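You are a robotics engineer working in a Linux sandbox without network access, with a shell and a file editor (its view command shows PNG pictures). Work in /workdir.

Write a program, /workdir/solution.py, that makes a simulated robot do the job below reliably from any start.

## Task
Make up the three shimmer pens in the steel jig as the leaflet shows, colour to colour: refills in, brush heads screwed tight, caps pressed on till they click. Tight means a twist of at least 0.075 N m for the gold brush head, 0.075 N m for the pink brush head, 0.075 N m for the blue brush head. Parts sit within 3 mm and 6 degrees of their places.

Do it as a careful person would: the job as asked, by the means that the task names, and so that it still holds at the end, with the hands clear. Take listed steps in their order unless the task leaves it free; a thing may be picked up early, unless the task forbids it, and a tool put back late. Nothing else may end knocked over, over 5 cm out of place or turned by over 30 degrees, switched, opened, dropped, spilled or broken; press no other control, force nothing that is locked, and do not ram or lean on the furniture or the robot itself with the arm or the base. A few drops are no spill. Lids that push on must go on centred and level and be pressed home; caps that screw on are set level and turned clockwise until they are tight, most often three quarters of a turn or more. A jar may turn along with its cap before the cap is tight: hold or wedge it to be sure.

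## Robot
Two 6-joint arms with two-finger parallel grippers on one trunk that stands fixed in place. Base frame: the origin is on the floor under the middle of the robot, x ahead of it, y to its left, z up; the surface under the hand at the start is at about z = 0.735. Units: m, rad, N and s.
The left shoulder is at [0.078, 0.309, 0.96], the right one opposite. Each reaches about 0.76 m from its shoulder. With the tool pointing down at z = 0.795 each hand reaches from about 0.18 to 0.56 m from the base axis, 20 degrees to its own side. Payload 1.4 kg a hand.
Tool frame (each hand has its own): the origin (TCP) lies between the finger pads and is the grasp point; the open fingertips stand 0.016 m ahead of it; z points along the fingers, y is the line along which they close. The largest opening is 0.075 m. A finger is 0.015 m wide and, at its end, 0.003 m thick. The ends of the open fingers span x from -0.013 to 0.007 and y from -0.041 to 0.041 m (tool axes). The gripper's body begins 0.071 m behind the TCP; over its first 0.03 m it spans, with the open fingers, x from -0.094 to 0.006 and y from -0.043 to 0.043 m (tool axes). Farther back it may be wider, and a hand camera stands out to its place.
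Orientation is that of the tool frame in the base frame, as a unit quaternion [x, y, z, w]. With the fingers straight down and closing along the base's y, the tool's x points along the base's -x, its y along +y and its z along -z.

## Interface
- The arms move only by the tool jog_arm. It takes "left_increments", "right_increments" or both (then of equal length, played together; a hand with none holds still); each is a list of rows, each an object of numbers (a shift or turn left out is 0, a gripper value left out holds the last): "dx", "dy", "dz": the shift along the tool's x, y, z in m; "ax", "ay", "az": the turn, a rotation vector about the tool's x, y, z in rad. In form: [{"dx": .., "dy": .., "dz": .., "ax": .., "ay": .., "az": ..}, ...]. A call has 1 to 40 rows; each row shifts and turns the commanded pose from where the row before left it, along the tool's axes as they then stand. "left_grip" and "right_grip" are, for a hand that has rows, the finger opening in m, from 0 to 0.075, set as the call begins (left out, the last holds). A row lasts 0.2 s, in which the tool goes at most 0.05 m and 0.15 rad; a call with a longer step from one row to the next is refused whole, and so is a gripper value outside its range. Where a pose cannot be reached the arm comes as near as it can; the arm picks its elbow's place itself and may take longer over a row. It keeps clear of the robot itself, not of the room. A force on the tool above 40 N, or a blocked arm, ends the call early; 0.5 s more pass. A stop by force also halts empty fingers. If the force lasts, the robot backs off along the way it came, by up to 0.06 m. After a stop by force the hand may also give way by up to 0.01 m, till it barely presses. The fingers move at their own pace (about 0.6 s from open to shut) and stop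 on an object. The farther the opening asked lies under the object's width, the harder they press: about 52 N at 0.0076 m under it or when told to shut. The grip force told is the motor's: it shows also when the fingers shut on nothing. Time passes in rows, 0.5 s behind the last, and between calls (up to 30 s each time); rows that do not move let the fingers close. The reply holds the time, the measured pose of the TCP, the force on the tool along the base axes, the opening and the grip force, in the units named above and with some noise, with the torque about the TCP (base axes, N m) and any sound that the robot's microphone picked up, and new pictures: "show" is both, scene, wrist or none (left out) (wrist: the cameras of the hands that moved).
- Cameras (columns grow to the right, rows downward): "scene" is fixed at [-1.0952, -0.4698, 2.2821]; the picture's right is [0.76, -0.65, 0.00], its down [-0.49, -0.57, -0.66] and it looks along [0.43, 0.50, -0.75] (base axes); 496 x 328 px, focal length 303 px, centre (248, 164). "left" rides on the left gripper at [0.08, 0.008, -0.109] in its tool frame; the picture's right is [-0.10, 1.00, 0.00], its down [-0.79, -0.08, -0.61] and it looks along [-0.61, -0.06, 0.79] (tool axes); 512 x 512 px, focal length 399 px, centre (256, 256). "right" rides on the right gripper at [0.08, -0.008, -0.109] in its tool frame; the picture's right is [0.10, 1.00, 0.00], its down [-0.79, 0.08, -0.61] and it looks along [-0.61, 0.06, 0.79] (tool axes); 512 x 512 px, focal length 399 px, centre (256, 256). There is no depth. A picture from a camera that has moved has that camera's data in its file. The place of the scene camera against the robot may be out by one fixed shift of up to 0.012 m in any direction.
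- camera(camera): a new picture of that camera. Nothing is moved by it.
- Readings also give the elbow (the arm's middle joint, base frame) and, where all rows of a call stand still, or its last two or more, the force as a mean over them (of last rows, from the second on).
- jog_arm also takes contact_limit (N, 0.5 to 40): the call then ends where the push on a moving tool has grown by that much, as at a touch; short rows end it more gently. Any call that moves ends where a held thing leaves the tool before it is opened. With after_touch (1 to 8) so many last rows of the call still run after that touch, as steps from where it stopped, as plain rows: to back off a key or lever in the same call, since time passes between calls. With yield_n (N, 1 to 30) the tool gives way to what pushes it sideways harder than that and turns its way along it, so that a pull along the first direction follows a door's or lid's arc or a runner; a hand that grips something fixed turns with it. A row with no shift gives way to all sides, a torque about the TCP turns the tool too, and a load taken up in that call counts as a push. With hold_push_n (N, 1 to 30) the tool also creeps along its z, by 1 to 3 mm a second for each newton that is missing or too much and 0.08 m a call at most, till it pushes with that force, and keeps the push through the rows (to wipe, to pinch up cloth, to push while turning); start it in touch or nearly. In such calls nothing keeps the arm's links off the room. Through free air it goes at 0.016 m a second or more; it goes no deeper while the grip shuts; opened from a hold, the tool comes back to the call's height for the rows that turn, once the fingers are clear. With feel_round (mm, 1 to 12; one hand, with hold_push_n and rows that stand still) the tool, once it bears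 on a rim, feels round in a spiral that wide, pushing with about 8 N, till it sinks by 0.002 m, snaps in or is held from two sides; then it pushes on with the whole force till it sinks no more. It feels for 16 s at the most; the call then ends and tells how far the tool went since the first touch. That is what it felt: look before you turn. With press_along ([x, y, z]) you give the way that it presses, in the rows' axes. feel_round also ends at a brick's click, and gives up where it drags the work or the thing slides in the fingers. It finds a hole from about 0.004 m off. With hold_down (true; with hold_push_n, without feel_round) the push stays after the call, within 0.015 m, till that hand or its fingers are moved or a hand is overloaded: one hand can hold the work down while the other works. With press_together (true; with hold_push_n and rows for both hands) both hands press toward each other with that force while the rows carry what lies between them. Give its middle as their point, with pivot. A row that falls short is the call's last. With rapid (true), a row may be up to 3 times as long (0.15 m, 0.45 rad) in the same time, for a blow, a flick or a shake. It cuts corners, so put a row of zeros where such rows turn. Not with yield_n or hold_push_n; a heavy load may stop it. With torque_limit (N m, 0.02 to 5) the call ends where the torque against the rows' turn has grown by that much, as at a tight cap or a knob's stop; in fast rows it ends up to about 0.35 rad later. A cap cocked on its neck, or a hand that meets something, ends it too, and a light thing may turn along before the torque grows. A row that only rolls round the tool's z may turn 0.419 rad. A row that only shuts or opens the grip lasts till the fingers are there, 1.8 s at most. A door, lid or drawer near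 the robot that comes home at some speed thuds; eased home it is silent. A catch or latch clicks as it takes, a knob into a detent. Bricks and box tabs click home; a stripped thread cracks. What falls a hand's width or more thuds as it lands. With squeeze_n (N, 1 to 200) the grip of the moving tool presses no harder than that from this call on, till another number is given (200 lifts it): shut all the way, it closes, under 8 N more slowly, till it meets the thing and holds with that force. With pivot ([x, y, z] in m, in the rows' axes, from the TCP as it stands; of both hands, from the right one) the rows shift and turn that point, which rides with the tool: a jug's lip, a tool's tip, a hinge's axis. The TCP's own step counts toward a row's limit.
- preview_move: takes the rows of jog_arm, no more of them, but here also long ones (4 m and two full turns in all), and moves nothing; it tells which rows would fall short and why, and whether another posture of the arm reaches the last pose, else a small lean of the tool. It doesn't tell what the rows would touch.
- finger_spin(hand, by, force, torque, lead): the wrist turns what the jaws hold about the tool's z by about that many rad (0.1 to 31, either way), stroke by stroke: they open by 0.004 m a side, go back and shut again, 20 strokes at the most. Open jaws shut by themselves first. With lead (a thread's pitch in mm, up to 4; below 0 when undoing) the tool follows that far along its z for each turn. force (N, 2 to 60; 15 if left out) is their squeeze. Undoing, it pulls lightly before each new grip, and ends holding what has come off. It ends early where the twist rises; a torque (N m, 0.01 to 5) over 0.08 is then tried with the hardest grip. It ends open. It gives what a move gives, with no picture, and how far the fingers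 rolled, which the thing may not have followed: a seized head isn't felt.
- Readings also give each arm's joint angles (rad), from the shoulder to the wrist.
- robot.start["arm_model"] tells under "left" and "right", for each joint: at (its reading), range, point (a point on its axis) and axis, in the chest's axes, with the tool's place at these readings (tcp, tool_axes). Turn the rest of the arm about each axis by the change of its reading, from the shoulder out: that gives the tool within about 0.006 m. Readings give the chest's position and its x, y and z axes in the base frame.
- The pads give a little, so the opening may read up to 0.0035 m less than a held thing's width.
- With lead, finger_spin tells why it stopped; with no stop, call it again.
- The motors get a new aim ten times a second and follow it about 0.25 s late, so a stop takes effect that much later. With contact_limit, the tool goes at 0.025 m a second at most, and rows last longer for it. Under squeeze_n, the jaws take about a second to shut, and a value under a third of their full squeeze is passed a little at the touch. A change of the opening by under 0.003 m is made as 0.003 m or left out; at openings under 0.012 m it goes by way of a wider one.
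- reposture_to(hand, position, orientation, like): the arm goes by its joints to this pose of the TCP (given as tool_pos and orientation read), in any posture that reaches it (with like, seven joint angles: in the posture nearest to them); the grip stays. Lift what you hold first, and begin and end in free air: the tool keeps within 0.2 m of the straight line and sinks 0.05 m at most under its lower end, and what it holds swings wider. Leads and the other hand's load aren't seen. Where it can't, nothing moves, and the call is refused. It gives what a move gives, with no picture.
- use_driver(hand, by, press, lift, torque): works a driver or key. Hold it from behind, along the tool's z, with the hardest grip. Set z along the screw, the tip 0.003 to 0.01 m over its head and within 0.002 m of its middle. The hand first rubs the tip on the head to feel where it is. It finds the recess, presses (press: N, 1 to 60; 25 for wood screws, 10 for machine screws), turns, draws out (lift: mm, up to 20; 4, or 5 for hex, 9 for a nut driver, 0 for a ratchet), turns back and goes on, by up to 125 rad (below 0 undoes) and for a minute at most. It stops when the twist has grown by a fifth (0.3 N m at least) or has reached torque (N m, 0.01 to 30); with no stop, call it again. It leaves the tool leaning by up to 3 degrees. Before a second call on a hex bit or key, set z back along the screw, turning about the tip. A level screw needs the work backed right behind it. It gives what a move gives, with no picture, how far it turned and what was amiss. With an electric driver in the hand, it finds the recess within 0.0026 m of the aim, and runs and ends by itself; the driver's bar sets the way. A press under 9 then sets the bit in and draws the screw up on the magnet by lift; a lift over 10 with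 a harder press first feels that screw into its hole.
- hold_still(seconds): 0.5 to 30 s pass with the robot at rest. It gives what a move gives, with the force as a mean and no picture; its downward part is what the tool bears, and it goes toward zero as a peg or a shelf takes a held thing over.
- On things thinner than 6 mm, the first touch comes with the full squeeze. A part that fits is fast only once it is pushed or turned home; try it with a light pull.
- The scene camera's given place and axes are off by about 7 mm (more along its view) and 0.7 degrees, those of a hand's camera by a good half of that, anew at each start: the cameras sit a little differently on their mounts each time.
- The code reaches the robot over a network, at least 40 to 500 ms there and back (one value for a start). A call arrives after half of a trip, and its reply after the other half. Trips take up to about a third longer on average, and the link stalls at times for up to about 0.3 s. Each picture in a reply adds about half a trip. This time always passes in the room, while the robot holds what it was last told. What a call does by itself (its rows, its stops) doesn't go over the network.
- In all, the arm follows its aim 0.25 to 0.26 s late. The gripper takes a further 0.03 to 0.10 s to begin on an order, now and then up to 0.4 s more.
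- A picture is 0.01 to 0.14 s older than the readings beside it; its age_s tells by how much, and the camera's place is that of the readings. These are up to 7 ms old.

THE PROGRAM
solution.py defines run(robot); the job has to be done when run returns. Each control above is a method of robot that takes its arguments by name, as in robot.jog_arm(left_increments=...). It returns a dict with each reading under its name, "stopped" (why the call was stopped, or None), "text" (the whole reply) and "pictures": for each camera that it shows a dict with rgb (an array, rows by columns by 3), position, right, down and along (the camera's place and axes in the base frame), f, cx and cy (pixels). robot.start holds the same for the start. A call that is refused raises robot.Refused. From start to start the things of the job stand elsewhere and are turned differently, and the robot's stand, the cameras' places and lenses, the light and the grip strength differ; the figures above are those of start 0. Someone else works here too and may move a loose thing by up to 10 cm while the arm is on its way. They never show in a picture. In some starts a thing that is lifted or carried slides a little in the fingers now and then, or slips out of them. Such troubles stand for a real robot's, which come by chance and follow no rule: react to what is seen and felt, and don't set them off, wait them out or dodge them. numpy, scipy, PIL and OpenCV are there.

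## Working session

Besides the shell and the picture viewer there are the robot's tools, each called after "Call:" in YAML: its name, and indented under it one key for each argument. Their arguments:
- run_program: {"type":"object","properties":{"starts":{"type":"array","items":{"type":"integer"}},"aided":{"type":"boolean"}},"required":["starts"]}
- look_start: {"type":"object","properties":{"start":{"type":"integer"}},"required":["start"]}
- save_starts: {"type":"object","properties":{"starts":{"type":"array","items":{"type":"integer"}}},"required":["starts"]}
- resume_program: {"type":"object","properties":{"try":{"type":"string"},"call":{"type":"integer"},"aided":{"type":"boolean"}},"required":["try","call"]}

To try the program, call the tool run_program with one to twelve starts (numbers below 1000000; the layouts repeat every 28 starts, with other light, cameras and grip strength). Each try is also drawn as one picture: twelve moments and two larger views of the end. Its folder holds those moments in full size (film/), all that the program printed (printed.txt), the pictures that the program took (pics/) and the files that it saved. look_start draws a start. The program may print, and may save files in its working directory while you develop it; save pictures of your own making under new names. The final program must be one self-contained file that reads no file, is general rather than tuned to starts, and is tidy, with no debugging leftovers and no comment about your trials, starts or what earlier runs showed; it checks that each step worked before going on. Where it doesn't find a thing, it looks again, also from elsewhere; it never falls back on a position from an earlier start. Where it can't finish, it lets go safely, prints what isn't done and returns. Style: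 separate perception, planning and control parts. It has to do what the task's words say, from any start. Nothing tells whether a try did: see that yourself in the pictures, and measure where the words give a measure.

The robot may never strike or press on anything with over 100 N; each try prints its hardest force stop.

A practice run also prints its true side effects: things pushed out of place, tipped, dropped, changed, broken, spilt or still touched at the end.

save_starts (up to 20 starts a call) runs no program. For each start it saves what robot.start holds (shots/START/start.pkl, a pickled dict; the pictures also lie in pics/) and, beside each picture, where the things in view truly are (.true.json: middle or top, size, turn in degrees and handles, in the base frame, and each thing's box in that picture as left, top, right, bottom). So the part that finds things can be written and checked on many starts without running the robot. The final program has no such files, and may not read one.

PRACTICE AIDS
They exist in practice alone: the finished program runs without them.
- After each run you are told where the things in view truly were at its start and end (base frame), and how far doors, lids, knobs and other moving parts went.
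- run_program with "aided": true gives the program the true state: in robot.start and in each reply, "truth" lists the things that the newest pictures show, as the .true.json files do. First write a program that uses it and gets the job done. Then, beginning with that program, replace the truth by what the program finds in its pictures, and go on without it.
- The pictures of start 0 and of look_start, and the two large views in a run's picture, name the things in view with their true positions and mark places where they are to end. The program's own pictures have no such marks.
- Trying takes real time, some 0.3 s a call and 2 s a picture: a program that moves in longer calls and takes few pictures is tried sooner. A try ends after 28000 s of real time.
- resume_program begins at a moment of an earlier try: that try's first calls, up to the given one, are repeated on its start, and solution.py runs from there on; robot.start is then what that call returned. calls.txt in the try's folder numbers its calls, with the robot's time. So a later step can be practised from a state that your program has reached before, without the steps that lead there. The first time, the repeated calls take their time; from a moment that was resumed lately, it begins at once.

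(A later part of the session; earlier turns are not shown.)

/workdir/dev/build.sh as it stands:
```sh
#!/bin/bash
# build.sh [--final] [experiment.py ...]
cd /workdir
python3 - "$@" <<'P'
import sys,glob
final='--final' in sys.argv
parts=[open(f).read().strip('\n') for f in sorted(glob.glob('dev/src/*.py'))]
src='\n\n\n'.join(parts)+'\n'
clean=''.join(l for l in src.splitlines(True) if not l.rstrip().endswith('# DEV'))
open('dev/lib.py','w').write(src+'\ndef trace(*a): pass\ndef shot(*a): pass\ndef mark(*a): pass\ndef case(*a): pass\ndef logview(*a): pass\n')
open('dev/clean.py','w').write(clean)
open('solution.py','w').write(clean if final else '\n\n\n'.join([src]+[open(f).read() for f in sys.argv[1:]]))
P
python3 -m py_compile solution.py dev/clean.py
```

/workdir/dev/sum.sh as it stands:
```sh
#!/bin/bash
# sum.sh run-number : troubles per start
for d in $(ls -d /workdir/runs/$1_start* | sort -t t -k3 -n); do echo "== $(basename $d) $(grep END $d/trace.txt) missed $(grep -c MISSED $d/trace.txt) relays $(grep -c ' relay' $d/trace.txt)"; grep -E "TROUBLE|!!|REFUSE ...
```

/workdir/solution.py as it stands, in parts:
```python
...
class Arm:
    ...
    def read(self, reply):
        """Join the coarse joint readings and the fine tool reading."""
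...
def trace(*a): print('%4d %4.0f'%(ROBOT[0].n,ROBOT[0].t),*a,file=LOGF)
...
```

Call:
run_program:
  starts: [112,113,114,115,116,117,118,119,120,121,122,123]

```text
start 112: the program ran to its end; ended at 1945 s after 1299 calls; force stops 0; side effects: none; picture: runs/045_start112/film.png
truly, at the start (base frame, m): gold pen barrel middle [0.47, 0.15, 0.783], turned -90.0 degrees; blue pen barrel middle [0.47, 0.205, 0.783], turned -90.0 degrees; gold brush head middle [0.445, -0.37, 0.751], turned -128.0 degrees; pink brush head middle [0.477, -0.198, 0.752], turned 161.0 degrees; pink pen cap middle [0.529, -0.22, 0.752], turned 50.0 degrees; blue brush head middle [0.447, -0.296, 0.752], turned 158.0 degrees; blue pen cap middle [0.574, -0.421, 0.749], turned -140.0 degrees; blue t-shirt middle [0.391, -0.806, 0.765], its own corners (two of the hem, then the upper outer ends) [[0.359, -0.818, 0.744], [0.385, -0.825, 0.736], [0.449, -0.893, 0.736], [0.364, -0.707, 0.737]], the middle of its top edge [0.435, -0.79, 0.737], 21% lying open
truly, at the end (base frame, m): blue pen barrel middle [0.505, -0.13, 0.791], turned -154.0 degrees; gold pen cap middle [0.505, -0.01, 0.87], turned -102.0 degrees; pink brush head middle [0.505, -0.07, 0.856], turned -167.0 degrees; pink pen cap middle [0.505, -0.07, 0.87], turned 105.0 degrees; blue brush head middle [0.505, -0.13, 0.856], turned 177.0 degrees; blue pen cap middle [0.505, -0.13, 0.87], turned -145.0 degrees; steel pen jig middle [0.505, -0.07, 0.756], turned -90.0 degrees; green project board middle [0.555, -0.07, 0.749], turned -90.0 degrees
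All three pens are made up: refills in, heads tight, caps clicked.

start 113: the program ran to its end; ended at 2439 s after 1371 calls; force stops 0; side effects: none; picture: runs/045_start113/film.png
truly, at the start (base frame, m): gold pen barrel middle [0.47, 0.2, 0.783], turned -90.0 degrees; gold shimmer refill middle [0.57, 0.145, 0.783], turned -90.0 degrees; pink pen barrel middle [0.47, 0.145, 0.783], turned -90.0 degrees; blue pen barrel middle [0.47, 0.255, 0.783], turned -90.0 degrees; pink pen cap middle [0.597, -0.438, 0.746], turned -99.0 degrees; blue brush head middle [0.41, -0.264, 0.752], turned -161.0 degrees; blue t-shirt middle [0.391, -0.756, 0.765], its own corners (two of the hem, then the upper outer ends) [[0.359, -0.768, 0.744], [0.385, -0.775, 0.736], [0.449, -0.843, 0.736], [0.364, -0.657, 0.737]], the middle of its top edge [0.435, -0.74, 0.737], 21% lying open
truly, at the end (base frame, m): blue pen barrel middle [0.505, -0.081, 0.791], turned -153.0 degrees; gold pen cap middle [0.505, 0.04, 0.87], turned -134.0 degrees; pink brush head middle [0.505, -0.021, 0.856], turned -155.0 degrees; pink pen cap middle [0.505, -0.021, 0.87], turned -105.0 degrees; blue brush head middle [0.505, -0.081, 0.856], turned -170.0 degrees; blue pen cap middle [0.505, -0.081, 0.87], turned -171.0 degrees; steel pen jig middle [0.505, -0.02, 0.756], turned -90.0 degrees; green project board middle [0.555, -0.02, 0.749], turned -90.0 degrees
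All three pens are made up: refills in, heads tight, caps clicked.

start 114: the program ran to its end; ended at 2821 s after 1501 calls; force stops 0; side effects: none; picture: runs/045_start114/film.png
truly, at the start (base frame, m): gold pen barrel middle [0.47, 0.25, 0.783], turned -90.0 degrees; gold shimmer refill middle [0.57, 0.195, 0.783], turned -90.0 degrees; pink shimmer refill middle [0.57, 0.305, 0.783], turned -90.0 degrees; blue pen barrel middle [0.47, 0.305, 0.783], turned -90.0 degrees; gold brush head middle [0.506, -0.302, 0.751], turned 129.0 degrees; gold pen cap middle [0.642, -0.221, 0.751], turned -121.0 degrees; pink brush head middle [0.34, -0.075, 0.743], turned -26.0 degrees; pink pen cap middle [0.634, -0.133, 0.752], turned -140.0 degrees; blue brush head middle [0.383, -0.222, 0.746], turned 69.0 degrees; blue pen cap middle [0.568, -0.321, 0.749], turned -26.0 degrees; steel pen jig middle [0.505, 0.03, 0.756], turned -90.0 degrees; green project board middle [0.555, 0.03, 0.749], turned -90.0 degrees
truly, at the end (base frame, m): blue pen barrel middle [0.505, -0.03, 0.791], turned -154.0 degrees; gold pen cap middle [0.505, 0.09, 0.87], turned -142.0 degrees; pink brush head middle [0.505, 0.03, 0.856], turned -50.0 degrees; pink pen cap middle [0.505, 0.03, 0.87], turned -96.0 degrees; blue brush head middle [0.505, -0.03, 0.856], turned -165.0 degrees; blue pen cap middle [0.505, -0.03, 0.87], turned -163.0 degrees; steel pen jig middle [0.505, 0.03, 0.756], turned -90.0 degrees; green project board middle [0.555, 0.03, 0.749], turned -90.0 degrees
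All three pens are made up: refills in, heads tight, caps clicked.

start 115: the program ran to its end; ended at 1992 s after 1374 calls; force stops 0; side effects: none; picture: runs/045_start115/film.png
truly, at the start (base frame, m): gold pen barrel middle [0.47, 0.25, 0.783], turned -90.0 degrees; gold shimmer refill middle [0.57, 0.195, 0.783], turned -90.0 degrees; pink pen barrel middle [0.47, 0.195, 0.783], turned -90.0 degrees; pink shimmer refill middle [0.57, 0.305, 0.783], turned -90.0 degrees; blue pen barrel middle [0.47, 0.305, 0.783], turned -90.0 degrees; gold brush head middle [0.555, -0.289, 0.752], turned -162.0 degrees; gold pen cap middle [0.517, -0.144, 0.752], turned -41.0 degrees; pink brush head middle [0.444, -0.094, 0.752], turned -169.0 degrees; pink pen cap middle [0.654, -0.11, 0.752], turned -93.0 degrees; blue brush head middle [0.371, -0.249, 0.746], turned -121.0 degrees; blue pen cap middle [0.645, -0.171, 0.752], turned 29.0 degrees; steel pen jig middle [0.505, 0.03, 0.756], turned -90.0 degrees; green project board middle [0.555, 0.03, 0.749], turned -90.0 degrees
truly, at the end (base frame, m): blue pen barrel middle [0.505, -0.03, 0.791], turned -152.0 degrees; gold pen cap middle [0.505, 0.09, 0.87], turned -132.0 degrees; pink brush head middle [0.505, 0.03, 0.856], turned 172.0 degrees; pink pen cap middle [0.505, 0.03, 0.87], turned 132.0 degrees; blue brush head middle [0.505, -0.03, 0.856], turned -141.0 degrees; blue pen cap middle [0.505, -0.03, 0.87], turned -141.0 degrees; steel pen jig middle [0.505, 0.03, 0.756], turned -90.0 degrees; green project board middle [0.555, 0.03, 0.749], turned -90.0 degrees; blue t-shirt middle [0.391, -0.706, 0.765], its own corners (two of the hem, then the upper outer ends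) [[0.359, -0.718, 0.744], [0.385, -0.724, 0.736], [0.45, -0.793, 0.736], [0.364, -0.607, 0.737]], the middle of its top edge [0.435, -0.69, 0.737], 21% lying open
All three pens are made up: refills in, heads tight, caps clicked.

start 116: the program ran to its end; ended at 1985 s after 1308 calls; force stops 0; side effects: none; picture: runs/045_start116/film.png
truly, at the start (base frame, m): gold pen barrel middle [0.47, 0.25, 0.783], turned -90.0 degrees; pink pen barrel middle [0.47, 0.195, 0.783], turned -90.0 degrees; blue pen barrel middle [0.47, 0.305, 0.783], turned -90.0 degrees; gold brush head middle [0.354, -0.221, 0.743], turned 34.0 degrees; gold pen cap middle [0.541, -0.106, 0.751], turned 140.0 degrees; pink pen cap middle [0.65, -0.284, 0.752], turned -70.0 degrees; blue brush head middle [0.512, -0.23, 0.752], turned 170.0 degrees; blue t-shirt middle [0.391, -0.706, 0.765], its own corners (two of the hem, then the upper outer ends) [[0.359, -0.718, 0.744], [0.385, -0.724, 0.736], [0.45, -0.793, 0.736], [0.364, -0.607, 0.737]], the middle of its top edge [0.435, -0.69, 0.737], 21% lying open
truly, at the end (base frame, m): blue pen barrel middle [0.505, -0.03, 0.791], turned -153.0 degrees; gold pen cap middle [0.505, 0.09, 0.87], turned -137.0 degrees; pink brush head middle [0.505, 0.03, 0.856], turned 91.0 degrees; pink pen cap middle [0.505, 0.03, 0.87], turned 165.0 degrees; blue brush head middle [0.505, -0.03, 0.856], turned -139.0 degrees; blue pen cap middle [0.505, -0.03, 0.87], turned 165.0 degrees; steel pen jig middle [0.505, 0.03, 0.756], turned -90.0 degrees; green project board middle [0.555, 0.03, 0.749], turned -90.0 degrees; blue t-shirt middle [0.391, -0.706, 0.765], its own corners (two of the hem, then the upper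 outer ends) [[0.359, -0.718, 0.744], [0.385, -0.724, 0.736], [0.45, -0.793, 0.736], [0.364, -0.607, 0.737]], the middle of its top edge [0.435, -0.69, 0.737], 21% lying open
All three pens are made up: refills in, heads tight, caps clicked.

start 117: the program ran to its end; ended at 2389 s after 1393 calls; force stops 0; side effects: none; picture: runs/045_start117/film.png
truly, at the start (base frame, m): pink shimmer refill middle [0.57, 0.355, 0.783], turned -90.0 degrees; blue pen barrel middle [0.47, 0.355, 0.783], turned -90.0 degrees; blue shimmer refill middle [0.57, 0.3, 0.783], turned -90.0 degrees; gold brush head middle [0.41, -0.28, 0.743], turned -163.0 degrees; pink pen cap middle [0.6, -0.329, 0.746], turned -117.0 degrees; blue brush head middle [0.368, -0.193, 0.745], turned 142.0 degrees; blue t-shirt middle [0.391, -0.656, 0.765], its own corners (two of the hem, then the upper outer ends) [[0.359, -0.668, 0.744], [0.385, -0.674, 0.736], [0.449, -0.743, 0.736], [0.364, -0.557, 0.737]], the middle of its top edge [0.435, -0.64, 0.737], 21% lying open
truly, at the end (base frame, m): gold pen barrel middle [0.505, 0.14, 0.791], turned -93.0 degrees; pink pen barrel middle [0.504, 0.08, 0.791], turned -92.0 degrees; blue pen barrel middle [0.504, 0.02, 0.791], turned -154.0 degrees; gold brush head middle [0.505, 0.14, 0.856], turned -134.0 degrees; pink brush head middle [0.504, 0.08, 0.856], turned -75.0 degrees; pink pen cap middle [0.504, 0.08, 0.87], turned -129.0 degrees; blue brush head middle [0.504, 0.02, 0.856], turned 171.0 degrees; blue pen cap middle [0.504, 0.02, 0.87], turned -157.0 degrees; steel pen jig middle [0.505, 0.08, 0.756], turned -90.0 degrees; green project board middle [0.555, 0.08, 0.749], turned -90.0 degrees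; blue t-shirt middle [0.391, -0.656, 0.765], its own corners (two of the hem, then the upper outer ends) [[0.359, -0.668, 0.744], [0.385, -0.674, 0.736], [0.449, -0.743, 0.736], [0.364, -0.557, 0.737]], the middle of its top edge [0.435, -0.64, 0.737], 21% lying open
All three pens are made up: refills in, heads tight, caps clicked.

start 118: the program ran to its end; ended at 2081 s after 1366 calls; force stops 0; side effects: none; picture: runs/045_start118/film.png
truly, at the start (base frame, m): gold pen barrel middle [0.47, 0.25, 0.783], turned -90.0 degrees; gold shimmer refill middle [0.57, 0.195, 0.783], turned -90.0 degrees; pink pen barrel middle [0.47, 0.195, 0.783], turned -90.0 degrees; gold brush head middle [0.408, -0.224, 0.752], turned -173.0 degrees; gold pen cap middle [0.575, -0.083, 0.752], turned -44.0 degrees; pink brush head middle [0.416, -0.116, 0.752], turned 146.0 degrees; pink pen cap middle [0.624, -0.286, 0.752], turned -8.0 degrees; blue pen cap middle [0.635, -0.125, 0.752], turned 22.0 degrees; steel pen jig middle [0.505, 0.03, 0.756], turned -90.0 degrees; green project board middle [0.555, 0.03, 0.749], turned -90.0 degrees
truly, at the end (base frame, m): blue pen barrel middle [0.505, -0.03, 0.791], turned -153.0 degrees; gold pen cap middle [0.505, 0.09, 0.87], turned -73.0 degrees; pink brush head middle [0.505, 0.03, 0.856], turned -174.0 degrees; pink pen cap middle [0.505, 0.03, 0.87], turned -126.0 degrees; blue brush head middle [0.505, -0.03, 0.856], turned -168.0 degrees; blue pen cap middle [0.505, -0.03, 0.87], turned 75.0 degrees; steel pen jig middle [0.505, 0.03, 0.756], turned -90.0 degrees; green project board middle [0.555, 0.03, 0.749], turned -90.0 degrees; blue t-shirt middle [0.391, -0.706, 0.765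], its own corners (two of the hem, then the upper outer ends) [[0.359, -0.718, 0.744], [0.385, -0.724, 0.736], [0.45, -0.793, 0.736], [0.364, -0.607, 0.737]], the middle of its top edge [0.435, -0.69, 0.737], 21% lying open
All three pens are made up: refills in, heads tight, caps clicked.

start 119: the program ran to its end; ended at 2030 s after 1284 calls; force stops 0; side effects: none; picture: runs/045_start119/film.png
truly, at the start (base frame, m): gold pen barrel middle [0.47, 0.2, 0.783], turned -90.0 degrees; pink pen barrel middle [0.47, 0.145, 0.783], turned -90.0 degrees; blue pen barrel middle [0.47, 0.255, 0.783], turned -90.0 degrees; gold brush head middle [0.509, -0.223, 0.752], turned 145.0 degrees; gold pen cap middle [0.65, -0.253, 0.752], turned 166.0 degrees; pink brush head middle [0.41, -0.186, 0.752], turned 87.0 degrees; pink pen cap middle [0.632, -0.192, 0.752], turned 74.0 degrees; blue brush head middle [0.38, -0.292, 0.745], turned -67.0 degrees; blue pen cap middle [0.535, -0.15, 0.752], turned -65.0 degrees; steel pen jig middle [0.505, -0.02, 0.756], turned -90.0 degrees; green project board middle [0.555, -0.02, 0.749], turned -90.0 degrees
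truly, at the end (base frame, m): blue pen barrel middle [0.505, -0.08, 0.791], turned -154.0 degrees; gold pen cap middle [0.505, 0.04, 0.87], turned -136.0 degrees; pink brush head middle [0.505, -0.02, 0.856], turned -174.0 degrees; pink pen cap middle [0.505, -0.02, 0.87], turned 168.0 degrees; blue brush head middle [0.505, -0.08, 0.856], turned -137.0 degrees; blue pen cap middle [0.505, -0.08, 0.87], turned -167.0 degrees; steel pen jig middle [0.505, -0.02, 0.756], turned -90.0 degrees; green project board middle [0.555, -0.02, 0.749], turned -90.0 degrees
All three pens are made up: refills in, heads tight, caps clicked.

start 120: the program ran to its end; ended at 2388 s after 1409 calls; force stops 0; side effects: none; picture: runs/045_start120/film.png
truly, at the start (base frame, m): gold pen barrel middle [0.47, 0.15, 0.783], turned -90.0 degrees; pink pen barrel middle [0.47, 0.095, 0.783], turned -90.0 degrees; blue pen barrel middle [0.47, 0.205, 0.783], turned -90.0 degrees; gold brush head middle [0.436, -0.405, 0.754], turned -137.0 degrees; gold pen cap middle [0.532, -0.22, 0.751], turned 102.0 degrees; pink brush head middle [0.38, -0.23, 0.745], turned -112.0 degrees; pink pen cap middle [0.657, -0.197, 0.752], turned 29.0 degrees; blue brush head middle [0.523, -0.323, 0.752], turned -135.0 degrees; blue pen cap middle [0.627, -0.382, 0.752], turned -71.0 degrees; steel pen jig middle [0.505, -0.07, 0.756], turned -90.0 degrees; green project board middle [0.555, -0.07, 0.749], turned -90.0 degrees
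truly, at the end (base frame, m): pink pen barrel middle [0.505, -0.07, 0.791], turned -152.0 degrees; blue pen barrel middle [0.505, -0.13, 0.791], turned -152.0 degrees; gold brush head middle [0.505, -0.01, 0.856], turned -171.0 degrees; gold pen cap middle [0.505, -0.01, 0.87], turned -164.0 degrees; pink brush head middle [0.505, -0.07, 0.856], turned -108.0 degrees; pink pen cap middle [0.505, -0.07, 0.87], turned 162.0 degrees; blue brush head middle [0.505, -0.13, 0.856], turned -175.0 degrees; blue pen cap middle [0.505, -0.13, 0.87], turned -144.0 degrees; steel pen jig middle [0.505, -0.07, 0.756], turned -90.0 degrees; green project board middle [0.555, -0.07, 0.749], turned -90.0 degrees
All three pens are made up: refills in, heads tight, caps clicked.

start 121: the program ran to its end; ended at 2108 s after 1365 calls; force stops 0; side effects: none; picture: runs/045_start121/film.png
truly, at the start (base frame, m): gold pen barrel middle [0.47, 0.3, 0.783], turned -90.0 degrees; pink pen barrel middle [0.47, 0.245, 0.783], turned -90.0 degrees; pink shimmer refill middle [0.57, 0.355, 0.783], turned -90.0 degrees; blue pen barrel middle [0.47, 0.355, 0.783], turned -90.0 degrees; gold brush head middle [0.519, -0.178, 0.752], turned 46.0 degrees; blue t-shirt middle [0.391, -0.656, 0.765], its own corners (two of the hem, then the upper outer ends) [[0.359, -0.668, 0.744], [0.385, -0.675, 0.736], [0.449, -0.743, 0.736], [0.364, -0.557, 0.737]], the middle of its top edge [0.435, -0.64, 0.737], 21% lying open
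truly, at the end (base frame, m): pink pen barrel middle [0.505, 0.08, 0.791], turned -92.0 degrees; blue pen barrel middle [0.505, 0.02, 0.791], turned -153.0 degrees; pink brush head middle [0.505, 0.08, 0.856], turned -147.0 degrees; pink pen cap middle [0.505, 0.08, 0.87], turned -134.0 degrees; blue brush head middle [0.505, 0.02, 0.856], turned -137.0 degrees; blue pen cap middle [0.505, 0.02, 0.87], turned -103.0 degrees; steel pen jig middle [0.505, 0.08, 0.756], turned -90.0 degrees; green project board middle [0.555, 0.08, 0.749], turned -90.0 degrees; blue t-shirt middle [0.391, -0.656, 0.765], its own corners (two of the hem, then the upper outer ends) [[0.359, -0.668, 0.744], [0.385, -0.675, 0.736], [0.449, -0.743, 0.736], [0.364, -0.557, 0.737]], the middle of its top edge [0.435, -0.64, 0.737], 21% lying open
All three pens are made up: refills in, heads tight, caps clicked.

start 122: the program ran to its end; ended at 2316 s after 1321 calls; force stops 0; side effects: none; picture: runs/045_start122/film.png
truly, at the start (base frame, m): gold pen barrel middle [0.47, 0.1, 0.783], turned -90.0 degrees; gold shimmer refill middle [0.57, 0.045, 0.783], turned -90.0 degrees; pink pen barrel middle [0.47, 0.045, 0.783], turned -90.0 degrees; blue pen barrel middle [0.47, 0.155, 0.783], turned -90.0 degrees; blue shimmer refill middle [0.57, 0.1, 0.783], turned -90.0 degrees; gold brush head middle [0.343, -0.307, 0.743], turned 28.0 degrees; gold pen cap middle [0.619, -0.28, 0.752], turned -148.0 degrees; pink brush head middle [0.4, -0.252, 0.752], turned -127.0 degrees; pink pen cap middle [0.521, -0.289, 0.752], turned -22.0 degrees; blue brush head middle [0.463, -0.44, 0.752], turned -76.0 degrees; steel pen jig middle [0.505, -0.12, 0.756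], turned -90.0 degrees; green project board middle [0.555, -0.12, 0.749], turned -90.0 degrees
truly, at the end (base frame, m): pink pen barrel middle [0.505, -0.12, 0.791], turned -154.0 degrees; blue pen barrel middle [0.505, -0.18, 0.791], turned -153.0 degrees; gold pen cap middle [0.505, -0.06, 0.87], turned -138.0 degrees; pink brush head middle [0.505, -0.12, 0.856], turned -179.0 degrees; pink pen cap middle [0.505, -0.12, 0.87], turned -174.0 degrees; blue brush head middle [0.505, -0.18, 0.856], turned -156.0 degrees; blue pen cap middle [0.505, -0.18, 0.87], turned -61.0 degrees; steel pen jig middle [0.505, -0.12, 0.756], turned -90.0 degrees; green project board middle [0.555, -0.12, 0.749], turned -90.0 degrees
All three pens are made up: refills in, heads tight, caps clicked.

start 123: the program ran to its end; ended at 2312 s after 1384 calls; force stops 0; side effects: none; picture: runs/045_start123/film.png
truly, at the start (base frame, m): gold pen barrel middle [0.47, 0.3, 0.783], turned -90.0 degrees; gold shimmer refill middle [0.57, 0.245, 0.783], turned -90.0 degrees; pink pen barrel middle [0.47, 0.245, 0.783], turned -90.0 degrees; pink shimmer refill middle [0.57, 0.355, 0.783], turned -90.0 degrees; gold brush head middle [0.431, -0.27, 0.745], turned 20.0 degrees; gold pen cap middle [0.522, -0.066, 0.752], turned 158.0 degrees; pink brush head middle [0.364, -0.058, 0.743], turned 166.0 degrees; pink pen cap middle [0.61, -0.085, 0.752], turned 111.0 degrees; blue brush head middle [0.486, -0.212, 0.752], turned -3.0 degrees; blue pen cap middle [0.588, -0.039, 0.752], turned -17.0 degrees; steel pen jig middle [0.505, 0.08, 0.756], turned -90.0 degrees; green project board middle [0.555, 0.08, 0.749], turned -90.0 degrees
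truly, at the end (base frame, m): pink pen barrel middle [0.505, 0.08, 0.791], turned -95.0 degrees; blue pen barrel middle [0.504, 0.02, 0.791], turned -152.0 degrees; pink brush head middle [0.505, 0.08, 0.856], turned 3.0 degrees; pink pen cap middle [0.505, 0.08, 0.87], turned -53.0 degrees; blue brush head middle [0.504, 0.02, 0.856], turned 162.0 degrees; blue pen cap middle [0.504, 0.02, 0.87], turned -132.0 degrees; steel pen jig middle [0.505, 0.08, 0.756], turned -90.0 degrees; green project board middle [0.555, 0.08, 0.749], turned -90.0 degrees; blue t-shirt middle [0.391, -0.656, 0.765], its own corners (two of the hem, then the upper outer ends) [[0.359, -0.668, 0.744], [0.385, -0.674, 0.736], [0.449, -0.743, 0.736], [0.364, -0.557, 0.737]], the middle of its top edge [0.435, -0.64, 0.737], 21% lying open
All three pens are made up: refills in, heads tight, caps clicked.
```

```bash
cd /workdir; dev/sum.sh 045; python3 - <<'EOF'
import glob,re,numpy as np
T=[];P=[];H=[]
for f in glob.glob('/workdir/runs/04[45]_start*/trace.txt'):
    L=open(f).read().split('\n'); tw=[]
    for l in L:
        m=re.search(r'stroke idle (\S+) twist (\S+) turned (\S+)',l)
        if m: tw.append((float(m[2]),float(m[3])))
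        elif tw and 'on pen' in l: T.append((tw[-2][0],tw[-1][0],tw[-1][1],max([t[0] for t in tw[:-3]] or [0]))); H.append(float(l.split('height')[1])); tw=[]
        m=re.search(r'pressed (\d+)',l)
        if m: P.append(int(m[1]))
T=np.array(T); print(len(T)); print(np.percentile(T,[0,5,50,95,100],axis=0).round(2)); print(np.percentile(H,[0,5,50,95,100])); print(np.unique(P,return_counts=True))
EOF
cat runs/045_start*/calls.txt | grep -ci "crack\|thud"; dev/build.sh --final; cd dev; python3 unused.py; cd ..; awk 'length>120' solution.py | wc -l; grep -n "DEV\|trace(\|shot(\|case(\|mark(self\|open(" solution.py; wc -l solution.py; sed -n 1,30p solution.py
```

```text
== 045_start112 1299 1945 END wall 1281 cpu 150 missed 0 relays 5
== 045_start113 1371 2439 END wall 1432 cpu 152 missed 2 relays 4
== 045_start114 1501 2820 END wall 1536 cpu 169 missed 0 relays 6
== 045_start115 1374 1992 END wall 1299 cpu 150 missed 1 relays 4
== 045_start116 1308 1985 END wall 1276 cpu 148 missed 2 relays 3
== 045_start117 1393 2389 END wall 1461 cpu 180 missed 1 relays 5
== 045_start118 1366 2081 END wall 1341 cpu 157 missed 0 relays 6
   1225  cap blue the blue cap is no longer where it was
== 045_start119 1284 2030 END wall 1300 cpu 145 missed 1 relays 3
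== 045_start120 1409 2388 END wall 1451 cpu 152 missed 1 relays 4
== 045_start121 1365 2108 END wall 1339 cpu 160 missed 0 relays 5
== 045_start122 1321 2316 END wall 1379 cpu 143 missed 0 relays 4
== 045_start123 1384 2312 END wall 1399 cpu 161 missed 2 relays 3
72
[[1.3e-01 1.3e-01 9.6e+02 0.0e+00]
 [1.6e-01 1.5e-01 9.6e+02 1.0e-02]
 [2.1e-01 2.1e-01 9.6e+02 3.0e-02]
 [2.6e-01 2.6e-01 9.6e+02 5.0e-02]
 [2.7e-01 3.1e-01 9.6e+02 6.0e-02]]
[75.2 75.5 76.3 76.9 77.3]
(array([ 9, 12, 14]), array([ 8, 33, 30]))
0
['    doubt = np.sqrt(np.trace(np.linalg.inv(information)[:3, :3]))']
0
751:    doubt = np.sqrt(np.trace(np.linalg.inv(information)[:3, :3]))
2564 solution.py
"""Make up three shimmer pens in the steel jig: barrels, refills, brush heads, caps.

The arms' own readings are too coarse for this work, so every hand picture is located on the
cutting mat's grid. The "world" frame below is that of the grid, laid as near to the base frame
as it goes. Poses are 4 x 4 matrices; a part's frame has its origin in the middle of its lower
end and its z along its axis. Units: m, rad, N, s.
"""
import functools
import itertools
from dataclasses import dataclass

import cv2
import numpy as np
from scipy.linalg import block_diag
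from scipy.spatial import ConvexHull, cKDTree
from scipy.spatial.distance import cdist
from scipy.spatial.transform import Rotation


# ======================================================================================
# Geometry
# ======================================================================================

X, Y, Z = np.eye(3)
DEG = np.pi / 180


def unit(v):
    return v / (np.linalg.norm(v, axis=-1, keepdims=True) + 1e-12)
```

```bash
cd /workdir && cp solution.py dev/bak/final_046.py; sed -n 350,440p dev/src/04_perception.py; sed -n 563,603p dev/src/04_perception.py
```

```text
            yield *outline(view, piece, where, hiding), part.colour if piece.paint == "body" else piece.paint
    return fit_pose(marks, views, part.pose, spread, part.middle if pivot is None else pivot, reaches, 0.012)


def fit_mount(shots, mount):
    """The camera's pose in the tool frame, from (picture, opening) pairs that show bare fingers."""
    openings = {View(picture, mount): opening for picture, opening in shots}

    def marks(view, where):
        for sign in (-1, 1):
            for edge in apply(where, (FINGER_EDGES + openings[view] / 2 * Y) * (1, sign, 1)):
                margin = 0.12 * (edge[1] - edge[0])
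                points, normals = along_segments(view, edge[:1] + margin, edge[1:] - margin, 2.0)
                seen = view.within(view.project(points), 12)
                yield points[seen], -sign * normals[seen], "black"
    fit = fit_pose(marks, list(openings), np.eye(4), [0.004] * 3 + [0.006] * 3, mount[:3, 3], (24, 14, 8, 4, 2.5, 2))
    return inv(fit.pose) @ mount, fit.support


# ---- the jig and the mat ----

PLAN_CORNER, PLAN_STEP, PLAN_SHAPE = np.array([0.2, -0.7]), 0.002, (290, 700)


def plan_map(views, paint, z):
    """A paint's likeness over a level plane as the views show it, and how many show each place."""
    cells = np.moveaxis(np.indices(PLAN_SHAPE), 0, -1)
    points = np.dstack([PLAN_CORNER + PLAN_STEP * cells, np.full(PLAN_SHAPE, z)])
    total, seen = np.zeros(PLAN_SHAPE, np.float32), np.zeros(PLAN_SHAPE, np.float32)
    for view in views:
        uv = view.project(points)
        shown = sample(view.open_map(), uv)
        total += shown * sample(view.paint_map(paint), uv)
        seen += shown
    return total / np.maximum(seen, 1), seen


def peaks(field, least):
    """The places of a plan map's tops."""
    field = cv2.GaussianBlur(field, (0, 0), 3)
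    cells = np.argwhere((field >= cv2.dilate(field, np.ones((11, 11)))) & (field > least))
    return PLAN_CORNER + PLAN_STEP * cells[np.argsort(-field[tuple(cells.T)])[:12]]


def fit_jig(jig, views, spread, blockers=(), reaches=(9, 5, 2.5, 2)):
    """Fit the rims of the jig's colour tags and the near rims of its sockets."""
    def marks(view, where):
        hiding = [(*solid, 0.001) for solid in list(blockers) + view.hands]
        for colour, y in jig.sockets.items():
            tag, rim = apply(where, TAG_CORNERS + y * Y), apply(where, SOCKET_CORNERS + y * Y)
            after = np.roll(rim, -1, axis=0)
            near = unit(rim + after - 2 * rim.mean(axis=0)) @ unit(view.eye - rim[0]) > 0.2
            for starts, ends, paint in ((tag[:-1], tag[1:], colour), (rim[near], after[near], "dark")):
                points, normals = along_segments(view, starts, ends, 2.5)
                seen = unhidden(view, points, hiding)
                yield points[seen], normals[seen], paint
    return fit_pose(marks, views, jig.pose, spread, jig.pose[:3, 3], reaches)


def find_jig(views, blockers=()):
    """The jig, known by its three tags in a row with a socket beside each; or None."""
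    top = MAT_Z + JIG_HEIGHT
    tags = [peaks(plan_map(views, colour, top)[0], 0.3) for colour in COLOURS]
    best = None
    for places in itertools.product(*tags):
        places = np.array(places)
        middle = places.mean(axis=0)
        along = np.linalg.svd(places - middle)[2][0]
        steps = np.round((places - middle) @ along / SOCKET_PITCH)
        if sorted(steps) != [-1, 0, 1] or np.abs(middle + SOCKET_PITCH * np.outer(steps, along) - places).max() > 0.009:
            continue
        for sign in (-1, 1):
            turn = rot((azimuth(sign * along) - np.pi / 2) * Z)
            jig = Jig(pose(np.r_[middle, top] - turn @ TAG_CORNERS.mean(axis=0), turn),
                      dict(zip(COLOURS, sign * steps * SOCKET_PITCH)))
            fit = fit_jig(jig, views, [0.01, 0.01, 0.0003, 0.001, 0.001, 0.1], blockers, (14, 9, 5, 2.5, 2))
            if fit.support > 0.55 and (best is None or fit.count > best[0]):
                best = fit.count, Jig(fit.pose, jig.sockets)


def find_mat(views):
    """The mat, as far as the views show it."""
    green, seen = plan_map(views, "mat", MAT_Z)
    green = cv2.morphologyEx(((green > 0.6) & (seen >= 1)).astype(np.uint8), cv2.MORPH_OPEN, np.ones((5, 5), np.uint8))
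    extent = []
    for axis in (0, 1):
        lines = np.nonzero(green.sum(axis=1 - axis) >= 12)[0]
        extent.append(PLAN_CORNER[axis] + PLAN_STEP * (lines[[0, -1]] + (-1, 1)))
    return Mat(*np.transpose(extent))



def likeliest(views, part, pivot, turns, shifts):
    """Of all these turns about a pivot and these shifts, what the views make of a part."""
    turns, shifts = np.moveaxis(list(itertools.product(turns, shifts)), 1, 0)
    rotations = Rotation.from_rotvec(turns.copy())
    origins = pivot + rotations.apply(part.at(0) - pivot) + shifts
    score = likeness(views, part.kind, part.colour, origins, rotations.apply(part.axis.copy()))[0]
    best = np.argmax(score - 0.1 * np.linalg.norm(turns, axis=1) - 3 * np.linalg.norm(shifts, axis=1))
    return Part(part.kind, part.colour, shifted(turned(part.pose, turns[best], pivot), shifts[best]))


def find_in_hand(views, part, tool):
    """A part that may have slid and tipped between the fingers."""
    closing, pinch = tool[:3, 1], part.at((apply(tool, 0.008 * Z) - part.at(0)) @ part.axis)
    shifts = [0.002 * (i * part.axis + j * np.cross(part.axis, closing)) for i in range(-8, 9) for j in range(-4, 5)]
    return likeliest(views, part, pinch, np.outer(np.arange(-32, 33, 4) * DEG, closing), shifts)


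def fit_in_hand(part, views, tool, opening, blockers, sunk=False):
    """Fit a held part: it lies midway between the pads and along them, but may slide and tip there.

    The opening tells whether a barrel is held by its flats or by its corners.
    Once its lower end has sunk out of sight, the views cannot tell how far it has slid lengthwise.
    """
    closing = tool[:3, 1]
    level = turned(part.pose, swing(part.axis, part.axis - closing * (part.axis @ closing)), part.at(0))
    part = Part(part.kind, part.colour, shifted(level, closing * ((tool[:3, 3] - part.at(0)) @ closing)))
    across, aside = np.outer(closing, closing), np.cross(closing, part.axis)
    part.square_to(closing if opening < 2 * part.kind.radius + 0.001 else aside)
    spread = block_diag(0.0025 ** 2 * (np.eye(3) - 0.9 * across - 0.9995 * sunk * np.outer(part.axis, part.axis)),
                        0.05 ** 2 * across + 0.012 ** 2 * np.outer(aside, aside) + 1e-6 * np.eye(3))
    return fit_part(part, views, spread, blockers, (10, 5, 2.5, 2), part.at(0))


def find_perched(views, part):
    """A part that may have stuck, cocked or proud, on the way to its place."""
    turns = np.array(list(itertools.product(range(-30, 31, 6), range(-30, 31, 6), [0]))) * DEG
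    shifts = np.array(list(itertools.product((-3, 0, 3), (-3, 0, 3), (-3, 0, 3, 6, 10, 15, 20)))) / 1000
    return likeliest(views, part, part.at(0), turns, shifts)
```

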